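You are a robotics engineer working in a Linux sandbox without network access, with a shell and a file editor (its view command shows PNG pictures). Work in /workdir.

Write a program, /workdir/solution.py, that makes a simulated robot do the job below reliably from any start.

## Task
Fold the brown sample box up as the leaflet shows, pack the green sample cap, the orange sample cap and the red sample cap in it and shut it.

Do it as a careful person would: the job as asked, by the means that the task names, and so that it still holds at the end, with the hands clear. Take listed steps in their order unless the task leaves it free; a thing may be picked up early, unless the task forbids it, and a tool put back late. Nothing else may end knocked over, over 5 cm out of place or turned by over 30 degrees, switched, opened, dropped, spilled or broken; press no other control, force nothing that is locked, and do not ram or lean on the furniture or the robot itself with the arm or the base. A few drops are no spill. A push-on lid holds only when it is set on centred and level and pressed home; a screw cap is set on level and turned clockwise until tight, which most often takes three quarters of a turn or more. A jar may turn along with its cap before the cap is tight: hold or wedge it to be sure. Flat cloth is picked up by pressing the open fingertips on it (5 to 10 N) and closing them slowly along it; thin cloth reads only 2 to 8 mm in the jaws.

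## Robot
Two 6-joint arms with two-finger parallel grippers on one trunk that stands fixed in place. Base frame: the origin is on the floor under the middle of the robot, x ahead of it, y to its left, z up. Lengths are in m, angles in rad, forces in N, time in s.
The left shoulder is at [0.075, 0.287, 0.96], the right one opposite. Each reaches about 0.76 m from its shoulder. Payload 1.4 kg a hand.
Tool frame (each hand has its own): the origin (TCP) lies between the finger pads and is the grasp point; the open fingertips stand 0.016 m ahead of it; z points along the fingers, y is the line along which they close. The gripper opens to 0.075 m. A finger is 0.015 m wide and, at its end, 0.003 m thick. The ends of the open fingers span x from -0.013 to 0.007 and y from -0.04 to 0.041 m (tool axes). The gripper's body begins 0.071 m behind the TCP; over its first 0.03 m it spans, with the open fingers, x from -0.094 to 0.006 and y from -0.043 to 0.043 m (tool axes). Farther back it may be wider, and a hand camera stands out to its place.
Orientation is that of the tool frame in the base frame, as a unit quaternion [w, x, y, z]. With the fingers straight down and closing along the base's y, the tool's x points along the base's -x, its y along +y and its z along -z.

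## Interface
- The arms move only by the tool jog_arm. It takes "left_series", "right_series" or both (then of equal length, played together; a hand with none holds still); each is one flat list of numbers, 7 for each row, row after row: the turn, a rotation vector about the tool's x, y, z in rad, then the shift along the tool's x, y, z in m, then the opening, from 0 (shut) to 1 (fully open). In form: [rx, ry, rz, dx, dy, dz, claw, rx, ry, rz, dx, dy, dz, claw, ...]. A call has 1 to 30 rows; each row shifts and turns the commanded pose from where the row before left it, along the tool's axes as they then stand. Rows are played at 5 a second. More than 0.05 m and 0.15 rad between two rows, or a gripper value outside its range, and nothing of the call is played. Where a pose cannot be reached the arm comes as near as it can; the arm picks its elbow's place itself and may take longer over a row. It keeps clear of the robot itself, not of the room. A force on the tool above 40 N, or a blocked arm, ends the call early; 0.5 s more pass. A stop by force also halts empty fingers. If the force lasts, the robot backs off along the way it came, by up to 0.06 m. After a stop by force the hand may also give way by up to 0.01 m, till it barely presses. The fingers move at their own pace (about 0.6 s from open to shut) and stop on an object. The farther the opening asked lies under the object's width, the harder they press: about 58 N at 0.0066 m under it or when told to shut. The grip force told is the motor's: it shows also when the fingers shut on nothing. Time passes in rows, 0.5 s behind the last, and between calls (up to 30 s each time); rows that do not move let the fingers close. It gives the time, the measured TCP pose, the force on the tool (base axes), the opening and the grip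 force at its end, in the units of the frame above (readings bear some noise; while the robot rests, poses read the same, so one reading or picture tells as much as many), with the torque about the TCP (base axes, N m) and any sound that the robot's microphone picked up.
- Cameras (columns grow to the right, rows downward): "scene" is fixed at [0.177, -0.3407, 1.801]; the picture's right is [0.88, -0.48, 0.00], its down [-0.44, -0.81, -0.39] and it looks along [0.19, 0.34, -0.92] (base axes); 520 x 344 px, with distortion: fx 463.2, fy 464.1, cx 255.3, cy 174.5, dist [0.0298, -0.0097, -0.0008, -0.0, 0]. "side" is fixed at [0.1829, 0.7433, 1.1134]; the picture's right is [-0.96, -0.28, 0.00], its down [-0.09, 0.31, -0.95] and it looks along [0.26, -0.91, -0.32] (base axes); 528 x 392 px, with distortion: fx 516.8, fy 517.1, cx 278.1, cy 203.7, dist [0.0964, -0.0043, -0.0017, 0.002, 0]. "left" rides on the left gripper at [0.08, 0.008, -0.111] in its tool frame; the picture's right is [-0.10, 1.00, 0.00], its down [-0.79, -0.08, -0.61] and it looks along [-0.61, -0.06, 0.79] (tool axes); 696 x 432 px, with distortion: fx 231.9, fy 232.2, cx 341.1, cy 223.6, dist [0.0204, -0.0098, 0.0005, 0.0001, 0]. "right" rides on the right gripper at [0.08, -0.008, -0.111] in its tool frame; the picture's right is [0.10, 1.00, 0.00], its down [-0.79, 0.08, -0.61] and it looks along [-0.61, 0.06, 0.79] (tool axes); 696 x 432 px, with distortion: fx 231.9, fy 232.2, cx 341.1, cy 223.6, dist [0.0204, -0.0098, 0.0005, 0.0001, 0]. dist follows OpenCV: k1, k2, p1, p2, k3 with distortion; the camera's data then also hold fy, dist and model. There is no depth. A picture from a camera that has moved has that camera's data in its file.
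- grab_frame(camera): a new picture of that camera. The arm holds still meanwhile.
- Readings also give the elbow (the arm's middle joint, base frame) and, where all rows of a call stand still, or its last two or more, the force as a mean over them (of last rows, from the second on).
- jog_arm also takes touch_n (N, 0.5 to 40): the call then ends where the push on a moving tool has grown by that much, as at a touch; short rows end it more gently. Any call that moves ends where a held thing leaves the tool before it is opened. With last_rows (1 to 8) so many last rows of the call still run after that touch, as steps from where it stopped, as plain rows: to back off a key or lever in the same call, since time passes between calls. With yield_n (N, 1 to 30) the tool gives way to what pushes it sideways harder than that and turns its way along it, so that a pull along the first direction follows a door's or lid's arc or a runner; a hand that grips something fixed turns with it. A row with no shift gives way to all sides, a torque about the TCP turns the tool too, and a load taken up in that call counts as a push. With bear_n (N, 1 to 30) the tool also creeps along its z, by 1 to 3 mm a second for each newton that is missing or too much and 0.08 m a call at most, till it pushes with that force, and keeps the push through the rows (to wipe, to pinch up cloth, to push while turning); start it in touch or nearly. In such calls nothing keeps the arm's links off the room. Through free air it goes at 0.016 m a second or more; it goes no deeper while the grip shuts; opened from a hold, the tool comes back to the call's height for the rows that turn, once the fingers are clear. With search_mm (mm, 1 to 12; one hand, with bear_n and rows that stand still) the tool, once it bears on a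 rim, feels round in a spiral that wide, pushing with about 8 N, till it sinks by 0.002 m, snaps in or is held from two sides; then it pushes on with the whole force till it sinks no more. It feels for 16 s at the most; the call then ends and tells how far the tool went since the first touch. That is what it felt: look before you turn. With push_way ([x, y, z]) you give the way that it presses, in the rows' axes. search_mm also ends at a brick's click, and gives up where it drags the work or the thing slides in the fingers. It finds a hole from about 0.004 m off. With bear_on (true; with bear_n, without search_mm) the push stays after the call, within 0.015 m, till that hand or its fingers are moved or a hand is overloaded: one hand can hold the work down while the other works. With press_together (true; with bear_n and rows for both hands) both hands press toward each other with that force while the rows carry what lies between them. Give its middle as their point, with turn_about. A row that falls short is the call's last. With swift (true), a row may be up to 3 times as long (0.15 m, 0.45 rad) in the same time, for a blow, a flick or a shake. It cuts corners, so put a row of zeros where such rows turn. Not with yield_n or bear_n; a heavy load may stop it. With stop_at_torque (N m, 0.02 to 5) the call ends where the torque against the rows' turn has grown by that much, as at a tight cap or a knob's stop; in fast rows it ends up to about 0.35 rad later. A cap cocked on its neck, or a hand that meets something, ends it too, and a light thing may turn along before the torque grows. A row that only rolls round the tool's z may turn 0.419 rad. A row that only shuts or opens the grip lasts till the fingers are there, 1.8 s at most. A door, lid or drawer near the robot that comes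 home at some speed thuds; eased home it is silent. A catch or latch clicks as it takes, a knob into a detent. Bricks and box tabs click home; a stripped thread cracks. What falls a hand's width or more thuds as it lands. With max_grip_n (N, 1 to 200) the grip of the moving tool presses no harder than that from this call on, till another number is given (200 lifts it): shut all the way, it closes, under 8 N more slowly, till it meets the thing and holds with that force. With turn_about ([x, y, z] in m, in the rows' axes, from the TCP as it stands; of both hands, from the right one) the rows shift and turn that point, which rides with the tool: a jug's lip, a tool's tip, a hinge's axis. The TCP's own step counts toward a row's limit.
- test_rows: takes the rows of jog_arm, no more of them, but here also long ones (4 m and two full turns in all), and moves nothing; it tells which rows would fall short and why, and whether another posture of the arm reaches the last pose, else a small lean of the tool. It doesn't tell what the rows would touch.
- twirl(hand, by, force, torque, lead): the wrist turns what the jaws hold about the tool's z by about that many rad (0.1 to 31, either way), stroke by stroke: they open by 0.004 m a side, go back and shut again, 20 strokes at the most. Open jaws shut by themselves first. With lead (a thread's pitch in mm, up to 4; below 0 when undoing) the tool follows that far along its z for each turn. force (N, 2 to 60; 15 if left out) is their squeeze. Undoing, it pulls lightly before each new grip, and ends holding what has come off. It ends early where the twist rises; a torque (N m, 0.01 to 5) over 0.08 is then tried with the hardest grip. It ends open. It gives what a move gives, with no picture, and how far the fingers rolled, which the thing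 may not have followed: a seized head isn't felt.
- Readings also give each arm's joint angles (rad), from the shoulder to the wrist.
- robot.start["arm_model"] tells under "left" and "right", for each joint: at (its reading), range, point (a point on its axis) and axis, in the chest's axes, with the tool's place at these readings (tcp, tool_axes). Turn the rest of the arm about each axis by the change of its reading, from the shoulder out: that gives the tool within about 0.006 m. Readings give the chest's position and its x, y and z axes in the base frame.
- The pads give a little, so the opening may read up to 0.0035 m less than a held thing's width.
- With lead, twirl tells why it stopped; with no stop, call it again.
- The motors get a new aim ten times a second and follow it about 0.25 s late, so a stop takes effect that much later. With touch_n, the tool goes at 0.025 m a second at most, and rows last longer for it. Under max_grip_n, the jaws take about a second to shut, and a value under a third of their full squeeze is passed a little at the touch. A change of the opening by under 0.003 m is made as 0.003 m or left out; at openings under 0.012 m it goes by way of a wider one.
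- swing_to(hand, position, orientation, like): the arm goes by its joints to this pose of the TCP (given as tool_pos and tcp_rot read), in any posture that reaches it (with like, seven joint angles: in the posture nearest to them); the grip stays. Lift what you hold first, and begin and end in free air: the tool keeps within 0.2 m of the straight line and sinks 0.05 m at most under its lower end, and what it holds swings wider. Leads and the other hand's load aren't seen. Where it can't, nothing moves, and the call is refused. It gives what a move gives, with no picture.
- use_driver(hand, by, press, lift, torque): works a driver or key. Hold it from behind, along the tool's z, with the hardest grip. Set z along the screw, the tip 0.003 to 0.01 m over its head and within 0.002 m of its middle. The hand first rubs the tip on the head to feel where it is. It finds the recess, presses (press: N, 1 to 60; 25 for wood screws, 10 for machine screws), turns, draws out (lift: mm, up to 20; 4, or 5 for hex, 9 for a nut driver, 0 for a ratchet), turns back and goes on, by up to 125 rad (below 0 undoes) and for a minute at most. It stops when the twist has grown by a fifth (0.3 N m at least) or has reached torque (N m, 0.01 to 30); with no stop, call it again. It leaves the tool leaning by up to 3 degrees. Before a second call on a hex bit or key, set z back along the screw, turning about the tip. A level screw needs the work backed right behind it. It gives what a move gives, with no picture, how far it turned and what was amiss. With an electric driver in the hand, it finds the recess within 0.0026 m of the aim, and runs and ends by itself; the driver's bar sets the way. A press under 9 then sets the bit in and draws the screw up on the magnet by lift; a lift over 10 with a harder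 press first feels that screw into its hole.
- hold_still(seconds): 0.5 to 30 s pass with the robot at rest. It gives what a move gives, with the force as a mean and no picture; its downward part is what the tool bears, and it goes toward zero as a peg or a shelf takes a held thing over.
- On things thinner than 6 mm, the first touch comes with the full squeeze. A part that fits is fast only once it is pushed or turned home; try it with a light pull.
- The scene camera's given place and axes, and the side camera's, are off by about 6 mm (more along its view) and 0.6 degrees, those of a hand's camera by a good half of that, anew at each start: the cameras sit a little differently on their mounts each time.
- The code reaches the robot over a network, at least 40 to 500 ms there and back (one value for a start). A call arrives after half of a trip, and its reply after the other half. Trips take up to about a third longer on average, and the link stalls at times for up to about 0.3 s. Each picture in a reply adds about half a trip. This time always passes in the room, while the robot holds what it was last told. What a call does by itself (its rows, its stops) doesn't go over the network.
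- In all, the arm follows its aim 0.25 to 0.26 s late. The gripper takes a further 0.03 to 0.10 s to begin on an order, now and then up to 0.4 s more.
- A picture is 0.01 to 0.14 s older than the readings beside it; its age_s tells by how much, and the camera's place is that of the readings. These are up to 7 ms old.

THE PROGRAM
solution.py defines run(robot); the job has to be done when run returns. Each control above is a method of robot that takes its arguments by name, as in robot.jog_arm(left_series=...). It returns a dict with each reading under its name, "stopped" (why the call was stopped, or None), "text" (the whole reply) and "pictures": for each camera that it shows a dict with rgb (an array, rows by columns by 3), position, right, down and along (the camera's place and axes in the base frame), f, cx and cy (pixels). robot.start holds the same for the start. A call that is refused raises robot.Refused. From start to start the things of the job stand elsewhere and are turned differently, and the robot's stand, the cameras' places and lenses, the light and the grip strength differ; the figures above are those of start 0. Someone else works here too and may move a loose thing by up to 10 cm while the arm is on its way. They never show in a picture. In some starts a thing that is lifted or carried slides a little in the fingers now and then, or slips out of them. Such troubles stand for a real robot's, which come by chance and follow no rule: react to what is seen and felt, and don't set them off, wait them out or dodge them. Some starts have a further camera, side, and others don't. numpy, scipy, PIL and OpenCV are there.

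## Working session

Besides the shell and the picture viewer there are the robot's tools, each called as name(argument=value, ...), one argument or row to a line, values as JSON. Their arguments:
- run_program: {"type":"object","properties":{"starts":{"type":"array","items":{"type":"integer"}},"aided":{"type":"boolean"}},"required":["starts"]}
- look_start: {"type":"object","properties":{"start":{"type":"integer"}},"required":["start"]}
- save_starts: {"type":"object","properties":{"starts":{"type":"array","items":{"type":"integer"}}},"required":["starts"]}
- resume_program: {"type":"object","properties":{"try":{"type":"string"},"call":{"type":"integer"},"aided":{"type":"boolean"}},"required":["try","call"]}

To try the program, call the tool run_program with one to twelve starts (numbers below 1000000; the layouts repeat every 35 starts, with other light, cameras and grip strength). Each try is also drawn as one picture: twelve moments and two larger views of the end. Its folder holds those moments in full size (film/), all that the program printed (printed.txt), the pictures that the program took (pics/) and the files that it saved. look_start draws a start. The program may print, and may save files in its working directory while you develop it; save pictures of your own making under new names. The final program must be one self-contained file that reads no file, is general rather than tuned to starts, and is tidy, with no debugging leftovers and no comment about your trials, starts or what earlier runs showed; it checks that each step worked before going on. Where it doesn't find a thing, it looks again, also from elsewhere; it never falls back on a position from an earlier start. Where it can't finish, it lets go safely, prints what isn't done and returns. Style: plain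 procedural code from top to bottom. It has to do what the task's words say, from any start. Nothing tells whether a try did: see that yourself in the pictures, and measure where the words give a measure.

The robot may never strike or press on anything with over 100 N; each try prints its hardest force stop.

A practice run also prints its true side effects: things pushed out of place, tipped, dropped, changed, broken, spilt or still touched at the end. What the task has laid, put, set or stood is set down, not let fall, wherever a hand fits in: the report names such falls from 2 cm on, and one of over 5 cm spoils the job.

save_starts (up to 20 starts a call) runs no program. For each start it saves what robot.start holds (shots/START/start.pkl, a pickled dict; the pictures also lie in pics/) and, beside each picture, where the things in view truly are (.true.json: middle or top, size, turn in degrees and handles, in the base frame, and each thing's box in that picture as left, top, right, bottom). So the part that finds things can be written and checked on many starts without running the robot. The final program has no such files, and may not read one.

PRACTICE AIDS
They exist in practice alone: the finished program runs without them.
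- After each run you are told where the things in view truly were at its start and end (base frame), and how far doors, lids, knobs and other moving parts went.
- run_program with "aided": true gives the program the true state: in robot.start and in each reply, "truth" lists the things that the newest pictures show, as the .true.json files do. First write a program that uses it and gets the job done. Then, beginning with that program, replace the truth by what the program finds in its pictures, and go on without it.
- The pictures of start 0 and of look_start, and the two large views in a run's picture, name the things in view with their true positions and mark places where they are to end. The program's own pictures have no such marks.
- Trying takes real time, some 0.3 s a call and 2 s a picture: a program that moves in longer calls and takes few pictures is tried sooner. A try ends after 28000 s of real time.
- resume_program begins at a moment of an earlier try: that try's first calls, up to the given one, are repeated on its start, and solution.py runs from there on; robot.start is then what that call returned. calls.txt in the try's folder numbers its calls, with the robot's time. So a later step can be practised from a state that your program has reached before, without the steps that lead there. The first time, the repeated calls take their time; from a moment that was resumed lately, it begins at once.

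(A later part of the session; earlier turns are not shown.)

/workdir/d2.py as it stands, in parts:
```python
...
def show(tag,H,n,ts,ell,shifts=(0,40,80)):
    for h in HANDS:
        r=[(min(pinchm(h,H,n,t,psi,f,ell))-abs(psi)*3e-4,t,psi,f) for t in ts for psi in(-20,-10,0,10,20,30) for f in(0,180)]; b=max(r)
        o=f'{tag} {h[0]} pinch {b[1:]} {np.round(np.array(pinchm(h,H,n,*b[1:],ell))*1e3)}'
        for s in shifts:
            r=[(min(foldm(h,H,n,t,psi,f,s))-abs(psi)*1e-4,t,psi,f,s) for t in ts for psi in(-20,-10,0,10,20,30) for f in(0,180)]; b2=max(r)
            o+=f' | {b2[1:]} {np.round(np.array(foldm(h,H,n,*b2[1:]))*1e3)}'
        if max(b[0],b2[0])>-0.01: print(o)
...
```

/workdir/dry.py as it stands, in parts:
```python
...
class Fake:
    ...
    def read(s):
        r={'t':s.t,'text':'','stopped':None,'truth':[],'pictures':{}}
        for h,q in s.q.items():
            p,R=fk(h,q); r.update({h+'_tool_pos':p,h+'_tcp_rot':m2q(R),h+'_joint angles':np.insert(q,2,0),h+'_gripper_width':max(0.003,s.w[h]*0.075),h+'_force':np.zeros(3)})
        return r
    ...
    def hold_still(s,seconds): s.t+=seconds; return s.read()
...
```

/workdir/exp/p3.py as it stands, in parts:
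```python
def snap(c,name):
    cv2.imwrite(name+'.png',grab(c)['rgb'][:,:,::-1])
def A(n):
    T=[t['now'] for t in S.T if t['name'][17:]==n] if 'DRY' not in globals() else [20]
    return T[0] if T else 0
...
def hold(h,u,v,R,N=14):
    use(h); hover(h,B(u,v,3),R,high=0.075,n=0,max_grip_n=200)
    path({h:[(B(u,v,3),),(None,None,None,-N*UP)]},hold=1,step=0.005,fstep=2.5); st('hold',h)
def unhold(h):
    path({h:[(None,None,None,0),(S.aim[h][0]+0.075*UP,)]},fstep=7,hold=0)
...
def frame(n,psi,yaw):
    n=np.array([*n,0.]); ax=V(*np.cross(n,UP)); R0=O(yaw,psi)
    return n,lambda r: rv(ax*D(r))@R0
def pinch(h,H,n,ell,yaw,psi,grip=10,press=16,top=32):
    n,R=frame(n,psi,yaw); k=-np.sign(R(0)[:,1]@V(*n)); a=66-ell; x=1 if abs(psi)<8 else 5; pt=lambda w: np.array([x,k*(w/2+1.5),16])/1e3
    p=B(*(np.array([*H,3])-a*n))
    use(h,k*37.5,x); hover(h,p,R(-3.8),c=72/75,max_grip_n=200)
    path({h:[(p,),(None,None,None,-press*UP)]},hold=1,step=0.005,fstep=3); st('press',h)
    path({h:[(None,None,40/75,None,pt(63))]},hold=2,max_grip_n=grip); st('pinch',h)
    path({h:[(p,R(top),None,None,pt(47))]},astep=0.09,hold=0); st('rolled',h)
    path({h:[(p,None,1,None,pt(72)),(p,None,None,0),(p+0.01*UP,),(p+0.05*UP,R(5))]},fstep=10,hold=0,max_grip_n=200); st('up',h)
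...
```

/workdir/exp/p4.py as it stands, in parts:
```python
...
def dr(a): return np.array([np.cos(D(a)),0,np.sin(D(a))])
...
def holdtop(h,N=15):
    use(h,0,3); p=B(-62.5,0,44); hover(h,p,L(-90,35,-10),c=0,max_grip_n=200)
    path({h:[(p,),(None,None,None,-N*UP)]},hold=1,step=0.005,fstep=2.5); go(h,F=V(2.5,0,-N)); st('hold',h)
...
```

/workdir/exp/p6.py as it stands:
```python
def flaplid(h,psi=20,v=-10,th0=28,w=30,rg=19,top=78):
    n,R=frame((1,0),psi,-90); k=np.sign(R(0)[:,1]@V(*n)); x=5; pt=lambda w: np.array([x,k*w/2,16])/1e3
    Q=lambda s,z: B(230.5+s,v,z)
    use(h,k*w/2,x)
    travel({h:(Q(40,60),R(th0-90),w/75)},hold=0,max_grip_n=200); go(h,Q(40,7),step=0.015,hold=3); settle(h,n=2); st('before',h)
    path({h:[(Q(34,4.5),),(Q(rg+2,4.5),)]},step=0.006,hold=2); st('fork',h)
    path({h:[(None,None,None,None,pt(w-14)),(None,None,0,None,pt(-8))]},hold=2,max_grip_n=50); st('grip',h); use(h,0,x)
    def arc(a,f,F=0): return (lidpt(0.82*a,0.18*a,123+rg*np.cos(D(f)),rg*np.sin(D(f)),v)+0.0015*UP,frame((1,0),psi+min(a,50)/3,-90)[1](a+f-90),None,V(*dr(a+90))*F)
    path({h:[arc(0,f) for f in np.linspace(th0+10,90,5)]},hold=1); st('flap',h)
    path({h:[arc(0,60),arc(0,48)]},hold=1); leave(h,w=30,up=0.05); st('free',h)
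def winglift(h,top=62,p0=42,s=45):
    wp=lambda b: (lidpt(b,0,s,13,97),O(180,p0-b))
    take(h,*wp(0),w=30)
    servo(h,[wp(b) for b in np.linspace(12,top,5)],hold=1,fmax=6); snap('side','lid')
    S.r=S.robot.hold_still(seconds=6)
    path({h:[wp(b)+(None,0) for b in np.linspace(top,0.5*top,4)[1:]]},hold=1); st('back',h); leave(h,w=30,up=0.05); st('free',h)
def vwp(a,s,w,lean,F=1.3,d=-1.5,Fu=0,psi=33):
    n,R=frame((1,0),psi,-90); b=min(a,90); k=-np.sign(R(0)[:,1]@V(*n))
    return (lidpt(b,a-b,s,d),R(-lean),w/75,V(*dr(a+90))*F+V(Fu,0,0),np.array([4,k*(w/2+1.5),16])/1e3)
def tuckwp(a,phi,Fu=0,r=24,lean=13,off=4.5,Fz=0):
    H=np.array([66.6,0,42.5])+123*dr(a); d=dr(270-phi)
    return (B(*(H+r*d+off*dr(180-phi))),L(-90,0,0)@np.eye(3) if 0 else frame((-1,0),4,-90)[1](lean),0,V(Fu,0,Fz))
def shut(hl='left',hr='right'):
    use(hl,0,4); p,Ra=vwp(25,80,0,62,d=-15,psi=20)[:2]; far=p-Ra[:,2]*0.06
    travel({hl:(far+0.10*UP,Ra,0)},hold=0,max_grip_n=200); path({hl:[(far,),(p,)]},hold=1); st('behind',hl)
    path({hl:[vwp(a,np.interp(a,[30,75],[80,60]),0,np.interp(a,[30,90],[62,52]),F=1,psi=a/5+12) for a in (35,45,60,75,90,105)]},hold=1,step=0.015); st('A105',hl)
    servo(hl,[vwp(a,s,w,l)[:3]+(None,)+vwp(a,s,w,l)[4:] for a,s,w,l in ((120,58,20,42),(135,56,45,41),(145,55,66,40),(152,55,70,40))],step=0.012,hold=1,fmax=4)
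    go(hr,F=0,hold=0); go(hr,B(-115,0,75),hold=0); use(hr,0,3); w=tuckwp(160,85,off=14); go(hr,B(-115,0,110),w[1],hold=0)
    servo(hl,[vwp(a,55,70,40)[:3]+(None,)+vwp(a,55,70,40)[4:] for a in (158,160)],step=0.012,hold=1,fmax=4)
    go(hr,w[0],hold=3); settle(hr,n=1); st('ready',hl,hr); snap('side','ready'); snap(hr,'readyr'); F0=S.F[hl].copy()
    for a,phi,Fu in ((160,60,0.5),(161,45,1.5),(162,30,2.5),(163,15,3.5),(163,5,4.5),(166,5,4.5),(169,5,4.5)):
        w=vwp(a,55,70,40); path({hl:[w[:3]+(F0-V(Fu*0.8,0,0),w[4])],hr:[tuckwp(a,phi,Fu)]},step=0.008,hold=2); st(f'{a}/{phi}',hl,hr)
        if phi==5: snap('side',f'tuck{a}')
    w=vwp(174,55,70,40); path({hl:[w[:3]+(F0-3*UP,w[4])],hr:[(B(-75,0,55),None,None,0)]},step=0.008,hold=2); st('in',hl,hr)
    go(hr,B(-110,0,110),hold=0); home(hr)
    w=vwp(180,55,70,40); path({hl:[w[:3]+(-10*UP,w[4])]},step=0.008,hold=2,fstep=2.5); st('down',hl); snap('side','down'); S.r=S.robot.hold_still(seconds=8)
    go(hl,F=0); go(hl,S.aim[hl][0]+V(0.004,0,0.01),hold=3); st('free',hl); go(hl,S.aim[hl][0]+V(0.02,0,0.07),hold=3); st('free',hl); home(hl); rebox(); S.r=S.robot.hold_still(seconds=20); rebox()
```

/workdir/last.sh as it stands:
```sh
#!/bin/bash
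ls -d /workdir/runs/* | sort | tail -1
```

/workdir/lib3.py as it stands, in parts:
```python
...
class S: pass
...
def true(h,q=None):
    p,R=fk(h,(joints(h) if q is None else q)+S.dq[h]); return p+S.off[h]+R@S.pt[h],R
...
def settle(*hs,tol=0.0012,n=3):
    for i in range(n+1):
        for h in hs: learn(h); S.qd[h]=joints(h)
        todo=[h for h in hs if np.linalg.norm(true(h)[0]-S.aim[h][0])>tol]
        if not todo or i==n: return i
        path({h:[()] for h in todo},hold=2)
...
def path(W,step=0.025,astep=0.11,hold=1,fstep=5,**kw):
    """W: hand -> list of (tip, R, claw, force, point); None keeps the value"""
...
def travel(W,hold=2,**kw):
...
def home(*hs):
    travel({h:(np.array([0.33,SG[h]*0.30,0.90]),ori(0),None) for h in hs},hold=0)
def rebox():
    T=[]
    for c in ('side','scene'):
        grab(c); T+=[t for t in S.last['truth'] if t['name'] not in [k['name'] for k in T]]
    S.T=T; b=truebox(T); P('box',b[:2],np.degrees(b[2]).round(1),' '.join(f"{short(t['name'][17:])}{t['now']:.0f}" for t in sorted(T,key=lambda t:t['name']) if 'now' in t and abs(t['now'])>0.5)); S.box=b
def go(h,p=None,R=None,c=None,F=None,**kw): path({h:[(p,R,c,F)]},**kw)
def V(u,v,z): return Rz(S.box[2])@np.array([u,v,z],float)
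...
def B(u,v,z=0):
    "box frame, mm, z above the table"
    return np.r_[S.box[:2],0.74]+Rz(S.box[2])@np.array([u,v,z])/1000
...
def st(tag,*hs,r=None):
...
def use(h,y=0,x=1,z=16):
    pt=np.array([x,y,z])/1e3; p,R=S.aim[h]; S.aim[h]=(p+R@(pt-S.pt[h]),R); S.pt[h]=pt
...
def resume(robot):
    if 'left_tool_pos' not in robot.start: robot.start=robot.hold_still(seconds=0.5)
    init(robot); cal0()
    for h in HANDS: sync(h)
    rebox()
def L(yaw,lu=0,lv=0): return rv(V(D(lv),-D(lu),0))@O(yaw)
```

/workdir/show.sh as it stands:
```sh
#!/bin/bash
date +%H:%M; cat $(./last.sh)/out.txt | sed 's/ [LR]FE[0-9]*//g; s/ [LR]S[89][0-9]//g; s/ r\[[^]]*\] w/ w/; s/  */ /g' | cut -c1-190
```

```bash
cd /workdir && sed -i 's/def winglift(h,top=62/def winglift(h,top=50/; s/O(180,p0-b))/O(180,p0-0.86*b))/; s/np.linspace(12,top,5)\],hold=1,fmax=6/np.linspace(12,top,4)],hold=1,fmax=6/; s/np.linspace(top,0.5\*top,4)/np.linspace(top,0.4*top,4)/' exp/p6.py && python3 - <<'EOF'
s=open('exp/p6.py').read()
a=s.index("    use(hl,0,4); p,Ra="); b=s.index("    path({hl:[vwp(a,np.interp")
s=s[:a]+'''    use(hl,0,4); Ra=vwp(25,80,0,62,psi=20)[1]
    travel({hl:(B(285,0,90),Ra,0)},hold=0,max_grip_n=200); path({hl:[(B(265,0,25),),(B(205,0,18),)]},hold=1,step=0.015); st('behind',hl)
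'''+s[b:]
s=s.replace("for a in (35,45,60,75,90,105)]","for a in (20,35,45,60,75,90,105)]").replace("np.interp(a,[30,75],[80,60])","np.interp(a,[20,75],[90,60])")
open('exp/p6.py','w').write(s)
EOF
cat > exp/e37.py <<'EOF'
def run(robot):
    resume(robot)
    if A('front wall')<85 and 'DRY' not in globals(): return
    for i in range(5):
        if A('lid flap')>=17: break
        pinch('left',(230.5,0),(1,0),32,-90,0); home('left'); rebox()
    hold('right',8,-35,L(-90,33,0),N=15); flaplid('left'); winglift('left'); unhold('right'); home('left','right'); rebox(); holdtop('right'); shut()
EOF
./mk.sh lib3.py exp/p3.py exp/p4.py exp/p5.py exp/p6.py exp/e37.py; python3 dry.py 0.383 -0.003 98 -v | sed -n 7,16p; grep -n "" runs/050_start0/calls.txt | awk '$2+0>885 && $2+0<900' | head; head -c 300 runs/050_start0/calls.txt
```

```text
take       t38 arms 190 plate 32 table 3 joint 17  <<<
sv[-0. -0. -0.] t40 arms 176 plate 68 table 3 joint 22  <<<
sv[0. 0. 0.] t42 arms 153 plate 70 table 3 joint 31  <<<
sv[-0. -0. -0.] t44 arms 127 plate 74 table 3 joint 43  <<<
sv[-0. -0.  0.] t46 arms 100 plate 79 table 3 joint 41  <<<
back       t54 arms 111 plate 70 table 3 joint 31  <<<
free       t56 arms 161 plate 70 table 3 joint 31  <<<
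hold       t72 arms 149 plate 77 table 3 joint 22  <<<
behind     t79 arms 287 plate 39 table 19 joint 24
A105       t84 arms 139 plate 53 table 28 joint 22
413:413 885.3 s jog_arm
414:414 887.7 s jog_arm
415:415 890.3 s jog_arm
416:416 892.1 s jog_arm
417:417 892.5 s grab_frame
418:418 893.1 s grab_frame
419:419 896.0 s jog_arm
420:420 898.5 s jog_arm
1 2.5 s jog_arm
2 4.6 s jog_arm
3 7.7 s jog_arm
4 11.2 s jog_arm
5 12.9 s jog_arm
6 14.6 s jog_arm
7 18.0 s jog_arm
8 20.1 s jog_arm
9 22.9 s jog_arm
10 26.1 s jog_arm
11 27.7 s jog_arm
12 29.4 s jog_arm
13 30.6 s swing_to
14 31.6 s swing_to
15 32.0 s grab_frame
16 32.6 s grab_frame
17 34.7 s jog_ar
```

resume_program(
  try="050_start0",
  call=418,
  aided=true,
)

```text
start 0: the program ran to its end; ended at 1061 s after 78 calls; force stops 0; side effects: none; picture: runs/051_start0/film.png
truly, at the start (base frame, m): brown sample box middle [0.378, 0.014, 0.741], turned -88.0 degrees; sample cap middle [0.31, 0.229, 0.753], turned -104.0 degrees; brown sample box inside top [0.38, 0.014, 0.743], turned -88.0 degrees; sample cap middle [0.351, -0.22, 0.753], turned 77.0 degrees; sample cap middle [0.515, -0.219, 0.753], turned 14.0 degrees; brown sample box left front ear middle [0.285, 0.133, 0.741], turned to 0.0 degrees (shut 90.0, open 0.0); brown sample box wall top middle [0.267, 0.01, 0.741], turned to -0.0 degrees (shut 90.0, open 0.0); brown sample box inner wall middle [0.244, 0.009, 0.741], turned to 0.0 degrees (shut 90.0, open 0.0); brown sample box front wall middle [0.291, 0.011, 0.741], turned to -0.0 degrees (shut 90.0, open 0.0); brown sample box left side middle [0.374, 0.136, 0.741], turned to 0.0 degrees (shut 90.0, open 0.0); brown sample box right front ear middle [0.294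, -0.111, 0.741], turned to 0.0 degrees (shut 90.0, open 0.0); brown sample box left back ear middle [0.46, 0.139, 0.741], turned to 0.0 degrees (shut 90.0, open 0.0); brown sample box back wall middle [0.465, 0.017, 0.741], turned to -0.0 degrees (shut 90.0, open 0.0); brown sample box right side middle [0.383, -0.108, 0.741], turned to 0.0 degrees (shut 90.0, open 0.0); brown sample box right back ear middle [0.469, -0.104, 0.741], turned to 0.0 degrees (shut 90.0, open 0.0); brown sample box left lid wing middle [0.546, 0.133, 0.741], turned to 0.0 degrees (shut 90.0, open 0.0)
truly, at the end (base frame, m): brown sample box middle [0.393, -0.025, 0.741], turned 8.0 degrees; sample cap middle [0.248, 0.419, 0.753], turned -133.0 degrees; brown sample box inside top [0.393, -0.024, 0.743], turned 8.0 degrees; sample cap middle [0.226, -0.33, 0.753], turned 57.0 degrees; sample cap middle [0.308, -0.353, 0.753], turned 5.0 degrees; brown sample box left front ear middle [0.326, -0.099, 0.762], turned to 89.5 degrees (shut 90.0, open 0.0); brown sample box wall top middle [0.402, -0.088, 0.783], turned to 87.4 degrees (shut 90.0, open 0.0); brown sample box front wall middle [0.402, -0.092, 0.762], turned to 89.3 degrees (shut 90.0, open 0.0); brown sample box inner wall middle [0.401, -0.085, 0.763], turned to 91.6 degrees (shut 90.0, open 0.0); brown sample box lid middle [0.382, 0.049, 0.833], turned to 53.6 degrees (shut 90.0, open 0.0); brown sample box left side middle [0.292, -0.04, 0.762], turned to 88.9 degrees (shut 90.0, open 0.0); brown sample box lid flap middle [0.387, 0.02, 0.903], turned to 34.2 degrees (shut 90.0, open 0.0); brown sample box back wall middle [0.382, 0.053, 0.758], turned to 52.3 degrees (shut 90.0, open 0.0); brown sample box left lid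 wing middle [0.288, 0.02, 0.832], turned to 89.0 degrees (shut 90.0, open 0.0); brown sample box right lid wing middle [0.481, 0.047, 0.832], turned to 88.7 degrees (shut 90.0, open 0.0); leaflet middle [0.534, 0.602, 0.873], turned -82.0 degrees
truly, parts that move: brown sample box left front ear turns from 90 (shut) to 0 (open) degrees: 0 at the start, 0 to 91 on the way, 89.5 at the end; brown sample box wall top turns from 90 (shut) to 0 (open) degrees: -0 at the start, -0 to 98.6 on the way, 87.4 at the end; brown sample box inner wall turns from 90 (shut) to 0 (open) degrees: 0 at the start, -1.5 to 109.4 on the way, 91.6 at the end; brown sample box front wall turns from 90 (shut) to 0 (open) degrees: -0 at the start, -0.1 to 90.7 on the way, 89.3 at the end; brown sample box left side turns from 90 (shut) to 0 (open) degrees: 0 at the start, 0 to 90.1 on the way, 88.9 at the end; brown sample box right front ear turns from 90 (shut) to 0 (open) degrees: 0 at the start, 0 to 90.3 on the way, 89.5 at the end; brown sample box left back ear turns from 90 (shut) to 0 (open) degrees: 0 at the start, 0 to 105.3 on the way, 86 at the end; brown sample box back wall turns from 90 (shut) to 0 (open) degrees: -0 at the start, -0.1 to 91.3 on the way, 52.3 at the end
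```

```bash
cd /workdir && cat > s2.sh <<'EOF'
#!/bin/bash
./show.sh | sed 's/ LBE\(8[0-9]\|90\)//; s/ RBE\(8[0-9]\|90\)//; s/ [LR]LW\(8[89]\|90\)//g; s/ FW\(89\|9[01]\) IW\(8[89]\|9[0123]\)//; s/ WT\(8[6789]\|90\)//; s/ w0 g4[0-9]//g' | grep -v -E '^(press|pinch|rolled|up) '
EOF
chmod +x s2.sh; sed -i 's/ r\\\[\[^\]\]\*\\\] w\/ w\/;/ r\\[[^]]*\\] w\/ w\/g;/; s/1-190/1-260/' show.sh; cat show.sh; ./s2.sh
```

```text
#!/bin/bash
date +%H:%M; cat $(./last.sh)/out.txt | sed 's/ [LR]FE[0-9]*//g; s/ [LR]S[89][0-9]//g; s/ r\[[^]]*\] w/ w/g; s/  */ /g' | cut -c1-260
07:53
box [0.3823 0.004 ] 98.2 LF20
hold t905 r[ 5.7 -33.8 1.2] e[-2.3 1.2 -1.8] F[-0. -2. 18.] box[-0. -0.] -0.2
before t912 l[270.9 -10.5 7. ] e[ 0.4 -0.5 -0. ] w30 g0 F[-1. -2. 1.] LF20 box[ 0. -0.] 0.0
fork t914 l[250.3 -4.2 3.4] e[-1.2 5.8 -1.1] w30 g0 F[ 1. 2. -3.] LF20 box[ 0. -0.] 0.1
grip t916 l[247.6 -9.6 13.1] e[-3.9 0.4 8.6] w2 g58 F[-1. -2. 4.] LF24 box[ 0. -0.] 0.1
flap t920 l[230.9 -10.3 22.6] e[ 0.3 -0.3 0.6] w2 g58 F[-3. 3. 2.] LF89 box[0. 0.] 0.4
free t924 l[275.3 -1.5 52.5] e[ 0.6 -8.6 0.4] w30 g0 F[-0. -1. -2.] LF44 box[1. 0.] 0.2
take t936 l[151.2 98.6 14.6] e[-1.4 1.6 0.1] w2 g36 F[ 0. -0. 2.] LF44 box[1. 0.] 0.1
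sv[1.2 0.4 2.8] t937 l[147.1 97.1 30. ] e[-0.9 0.1 -2.1] w2 g36 F[ 1. -1. -6.] BW11 LF44 box[ 1. -0.] -0.1
sv[1.5 0.7 4.5] t938 l[140.4 96.2 46.9] e[ 1.1 -0.8 -2.3] w2 g36 F[-1. 1. -6.] BW24 lid-2 LF44 box[ 1. -0.] 0.1
sv[1. 1.1 5.8] t940 l[132.8 96.5 60.8] e[ 5.7 -0.5 -3.2] w2 g36 F[ 0. 2. -7.] BW35 lid-2 LF44 box[ 2. -0.] -0.4
sv[0.3 1.3 5.9] t942 l[118.4 96.6 73.7] e[ 6.5 -0.4 -2.1] w2 g36 F[-0. 5. -8.] BW47 lid-2 LF44 box[1. 0.] 0.4
back t951 l[141.6 98.2 43.1] e[-1.4 1.2 0. ] w2 g36 F[ 3. -3. -3.] BW23 lid-4 LF44 box[1. 1.] 0.6
free t953 l[154.6 92.3 91.4] e[-9.3 -4.7 2.8] w30 g0 F[-2. -0. -1.] BW22 lid-2 LF44 box[1. 1.] 0.6
box [0.381 0.005] 98.6 BW22 lid-2 LF44
hold t970 r[-63. 1.6 42.2] e[-0.5 1.6 -1.8] F[ 0. -4. 18.] BW22 lid-2 LF44 box[ 0. -0.] 0.1
behind t976 l[204.7 0.7 19.3] e[-0.3 0.7 1.3] F[0. 1. 1.] BW22 lid-2 LF44 box[ 0. -0.] 0.1
A105 t981 l[58.1 2.9 93.9] e[ 5.6 2.9 -7. ] F[-0. 3. 3.] BW91 lid10 LF44 box[ 0. -0.] 0.1
sv[-2.7 -1. -2.2] t982 l[37.5 -2.4 99.7] e[-1.4 -2.4 6.2] w20 g0 F[-1. 2. -2.] BW91 lid28 LF44 box[ 0. -0.] 0.1
sv[-2.5 -1. -2.8] t984 l[22.9 -2.6 90.9] e[-5.1 -2.6 7.8] w45 g0 F[-3. 3. 5.] BW91 lid43 LF44 box[ 0. -0.] 0.5
sv[-2.4 -1.2 -3. ] t985 l[17.1 -2.9 87.8] e[-5.3 -2.9 12.5] w66 g0 F[-6. 6. 15.] BW91 LBE91 lid48 LF44 RBE91 box[ 0. -0.] 0.5
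sv[-2.4 -1.3 -2.9] t987 l[12.2 -6.2 91.3] e[-6.6 -6.2 21.6] w69 g0 F[-12. 12. 20.] BW91 LBE96 lid47 LF44 RBE96 box[-2. -3.] -1.3
sv[-0.3 0.2 -2.5] t994 l[ 6.5 -12.1 81.6] e[ -9.7 -12.1 17.2] w70 g1 F[-2. 1. 6.] BW91 lid55 LF44 box[-8. -9.] -3.4
sv[ 1.5 1.5 -1.9] t995 l[ 7.5 -10.1 76.1] e[ -7.9 -10.1 13.4] w70 g1 F[1. 2. 5.] BW91 lid58 LF44 box[-8. -9.] -3.4
ready t998 l[ 7.9 -9.9 74.8] e[-7.5 -9.9 12.1] w70 g1 F[0. 1. 4.] r[-75.1 0.2 97.6] e[-1. 0.2 1.2] F[-5. -5. -0.] BW91 lid60 LF46 box[-8. -9.] -3.5
160/60 t1001 l[12.6 -4.2 65.4] e[-2.8 -4.2 2.7] w70 g0 F[1. 0. 3.] r[-71.1 0.7 77.3] e[1. 0.7 0.8] F[ 1. -1. 2.] BW91 lid69 LF45 box[-2. -6.] -2.8
161/45 t1003 l[14.3 -2.5 62.2] e[-0.8 -2.5 0.4] w70 g0 F[1. 1. 3.] r[-67.3 1.1 69.2] e[2.6 1.1 0.4] F[-0. -2. 2.] BW91 lid73 LF46 box[ 1. -5.] -2.2
162/30 t1005 l[15.6 -0.4 57.9] e[ 0.8 -0.4 -3. ] w70 g0 F[1. 1. 4.] r[-59.1 -0.5 60.3] e[ 7.2 -0.5 -1.7] F[-3. -5. 2.] BW89 lid79 LF48 box[ 3. -5.] -1.8
163/15 t1006 l[16.2 0.4 56. ] e[ 1.8 0.4 -4. ] w70 g0 F[0. 2. 3.] r[-50.1 -3.3 58.3] e[11.4 -3.3 1.9] F[-4. -6. 1.] BW86 lid86 LF48 box[ 4. -5.] -1.5
163/5 t1008 l[15.3 1.3 55.9] e[ 0.9 1.3 -4.1] w70 g0 F[1. 3. 3.] r[-46.2 -1.3 57.6] e[11.4 -1.3 2.7] F[-4. -8. 1.] BW86 lid87 LF44 box[ 4. -5.] -1.5
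166/5 t1010 l[16.1 2.3 52.1] e[ 2.5 2.3 -5.1] w70 g1 F[-0. 3. 4.] r[-46.6 -0.7 53.4] e[12.8 -0.7 4.7] F[ 2. -3. 5.] BW86 lid89 LF34 box[ 5. -4.] -1.4
169/5 t1012 l[15.9 2.6 51.1] e[ 3. 2.6 -3.4] w70 g0 F[-1. 4. 6.] r[-46.9 -0.3 51.6] e[13.9 -0.3 9.2] F[ 0. -2. 5.] BW86 lid89 LF29 box[ 5. -4.] -1.4
in t1014 l[14.4 1.7 48.4] e[ 2.4 1.7 -1.4] w70 g3 F[-2. 3. 10.] r[-70.6 -0.2 50.8] e[ 4.4 -0.2 -4.2] F[ 4. 5. -1.] BW87 lid89 LF24 box[ 2. -5.] -1.7
down t1020 l[14.7 1.5 47.2] e[3.1 1.5 3.2] w70 g2 F[-8. 8. 25.] BW87 lid89 LF24 box[ 1. -5.] -1.8
free t1033 l[11.9 -4.5 65.4] e[-3.7 -4.5 11.4] w70 g0 F[ 2. -2. -2.] BW85 lid77 LF34 box[-6. -9.] -2.0
free t1035 l[ 34.7 2.6 125.8] e[-0.9 2.6 1.8] w70 g0 F[-1. -0. -3.] BW53 IW92 lid54 LF34 box[-32. -7.] -0.5
box [ 0.3929 -0.0254] 98.0 BW52 lid54 LF34
box [ 0.3929 -0.0254] 98.0 BW52 lid54 LF34
```

```bash
cd /workdir && python3 - <<'EOF'
s=open('exp/p6.py').read()
s=s.replace("np.linspace(th0+10,90,5)]},hold=1); st('flap',h)","np.linspace(th0+10,100,5)]},hold=1); st('flap',h); S.r=S.robot.hold_still(seconds=5)").replace("[arc(0,60),arc(0,48)]","[arc(0,80),arc(0,58)]")
a=s.index("def tuckwp")
s=s[:a]+'''def shut(hl='left',hr='right'):
    use(hl,0,4); Ra=vwp(25,80,0,62,psi=20)[1]
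    travel({hl:(B(285,0,90),Ra,0)},hold=0,max_grip_n=200); path({hl:[(B(265,0,25),),(B(205,0,18),)]},hold=1,step=0.015); st('behind',hl)
    path({hl:[vwp(a,np.interp(a,[20,75],[90,64]),0,np.interp(a,[30,90],[62,50]),F=1,psi=a/5+12) for a in (20,35,45,60,75,90)]},hold=1,step=0.015); st('A90',hl)
    path({hl:[vwp(92,64,72,45)]},hold=3); st('open',hl); N=1.5
    def step(a,lean):
        nonlocal N
        w=vwp(a,62,72,lean,F=N); path({hl:[w]},hold=1,step=0.012); N=np.clip(N+0.25e3*(w[0]-true(hl)[0])@V(*dr(a+90)),0,4); st(f'A{a} N{N:.1f}',hl)
    for a,l in ((108,40),(124,36),(138,34),(147,33)): step(a,l)
    go(hr,F=0,hold=0); go(hr,B(-115,0,75),hold=0); use(hr,0,3); R=frame((-1,0),4,-90)[1](14); go(hr,B(-100,0,60),R,hold=0)
    for a in (154,160): step(a,33)
    go(hr,B(-90,0,50),hold=3); settle(hr,n=1); st('ready',hl,hr); snap('side','ready'); snap(hr,'readyr')
    for u,z,Fu,a,Fd in ((-76,49,0.5,160,0),(-68,47.5,1.5,161,0.7),(-61,47,2.5,162,1.5),(-56,47,3.5,163,2.2),(-55,47,4.5,165,3),(-56,47,4.5,169,4),(-57,47,4,173,5)):
        w=vwp(a,62,72,33,F=N+Fd,Fu=-0.8*Fu); path({hl:[w],hr:[(B(u,0,z),R,0,V(Fu,0,0))]},step=0.008,hold=2); st(f'{u}/{a}',hl,hr)
        if a in (161,163,165): snap('side',f'tuck{a}')
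    path({hl:[vwp(175,62,72,30,F=N+3)],hr:[(B(-78,0,52),None,None,0)]},step=0.008,hold=2); st('in',hl,hr)
    go(hr,B(-110,0,110),hold=0); home(hr)
    path({hl:[vwp(180,62,72,22,F=10)]},step=0.008,hold=2,fstep=2.5); st('down',hl); snap('side','down'); S.r=S.robot.hold_still(seconds=8)
    go(hl,F=0); go(hl,S.aim[hl][0]+V(0.004,0,0.01),hold=3); st('free',hl); go(hl,S.aim[hl][0]+V(0.02,0,0.07),hold=3); st('free',hl); home(hl); rebox(); S.r=S.robot.hold_still(seconds=20); rebox()
'''
open('exp/p6.py','w').write(s)
EOF
./mk.sh lib3.py exp/p3.py exp/p4.py exp/p5.py exp/p6.py exp/e37.py; python3 dry.py 0.383 -0.003 98 -v | tail -n 22
```

```text
A90        t88 arms 155 plate 53 table 28 joint 23
open       t91 arms 142 plate 55 table 57 joint 22
A108 N0.8  t92 arms 133 plate 56 table 57 joint 25
A124 N0.5  t94 arms 119 plate 57 table 57 joint 29
A138 N0.3  t96 arms 109 plate 58 table 57 joint 33
A147 N0.1  t98 arms 104 plate 59 table 57 joint 35
A154 N0.0  t106 arms 67 plate 59 table 57 joint 25
A160 N0.0  t107 arms 67 plate 60 table 58 joint 36
ready      t109 arms 55 plate 60 table 58 joint 27
-76/160    t111 arms 39 plate 61 table 58 joint 24
-68/161    t113 arms 28 plate 61 table 57 joint 24
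-61/162    t115 arms 20 plate 60 table 56 joint 24
-56/163    t117 arms 15 plate 58 table 55 joint 24
-55/165    t119 arms 15 plate 57 table 52 joint 25
-56/169    t121 arms 24 plate 53 table 46 joint 26
-57/173    t122 arms 31 plate 50 table 39 joint 26
in         t125 arms 46 plate 48 table 36 joint 25
down       t131 arms 79 plate 29 table 33 joint 17
free       t143 arms 288 plate 40 table 35 joint 42
free       t145 arms 288 plate 61 table 82 joint 42
end        t168 arms 309 plate 93 table 134 joint 24
dry ok 168
```

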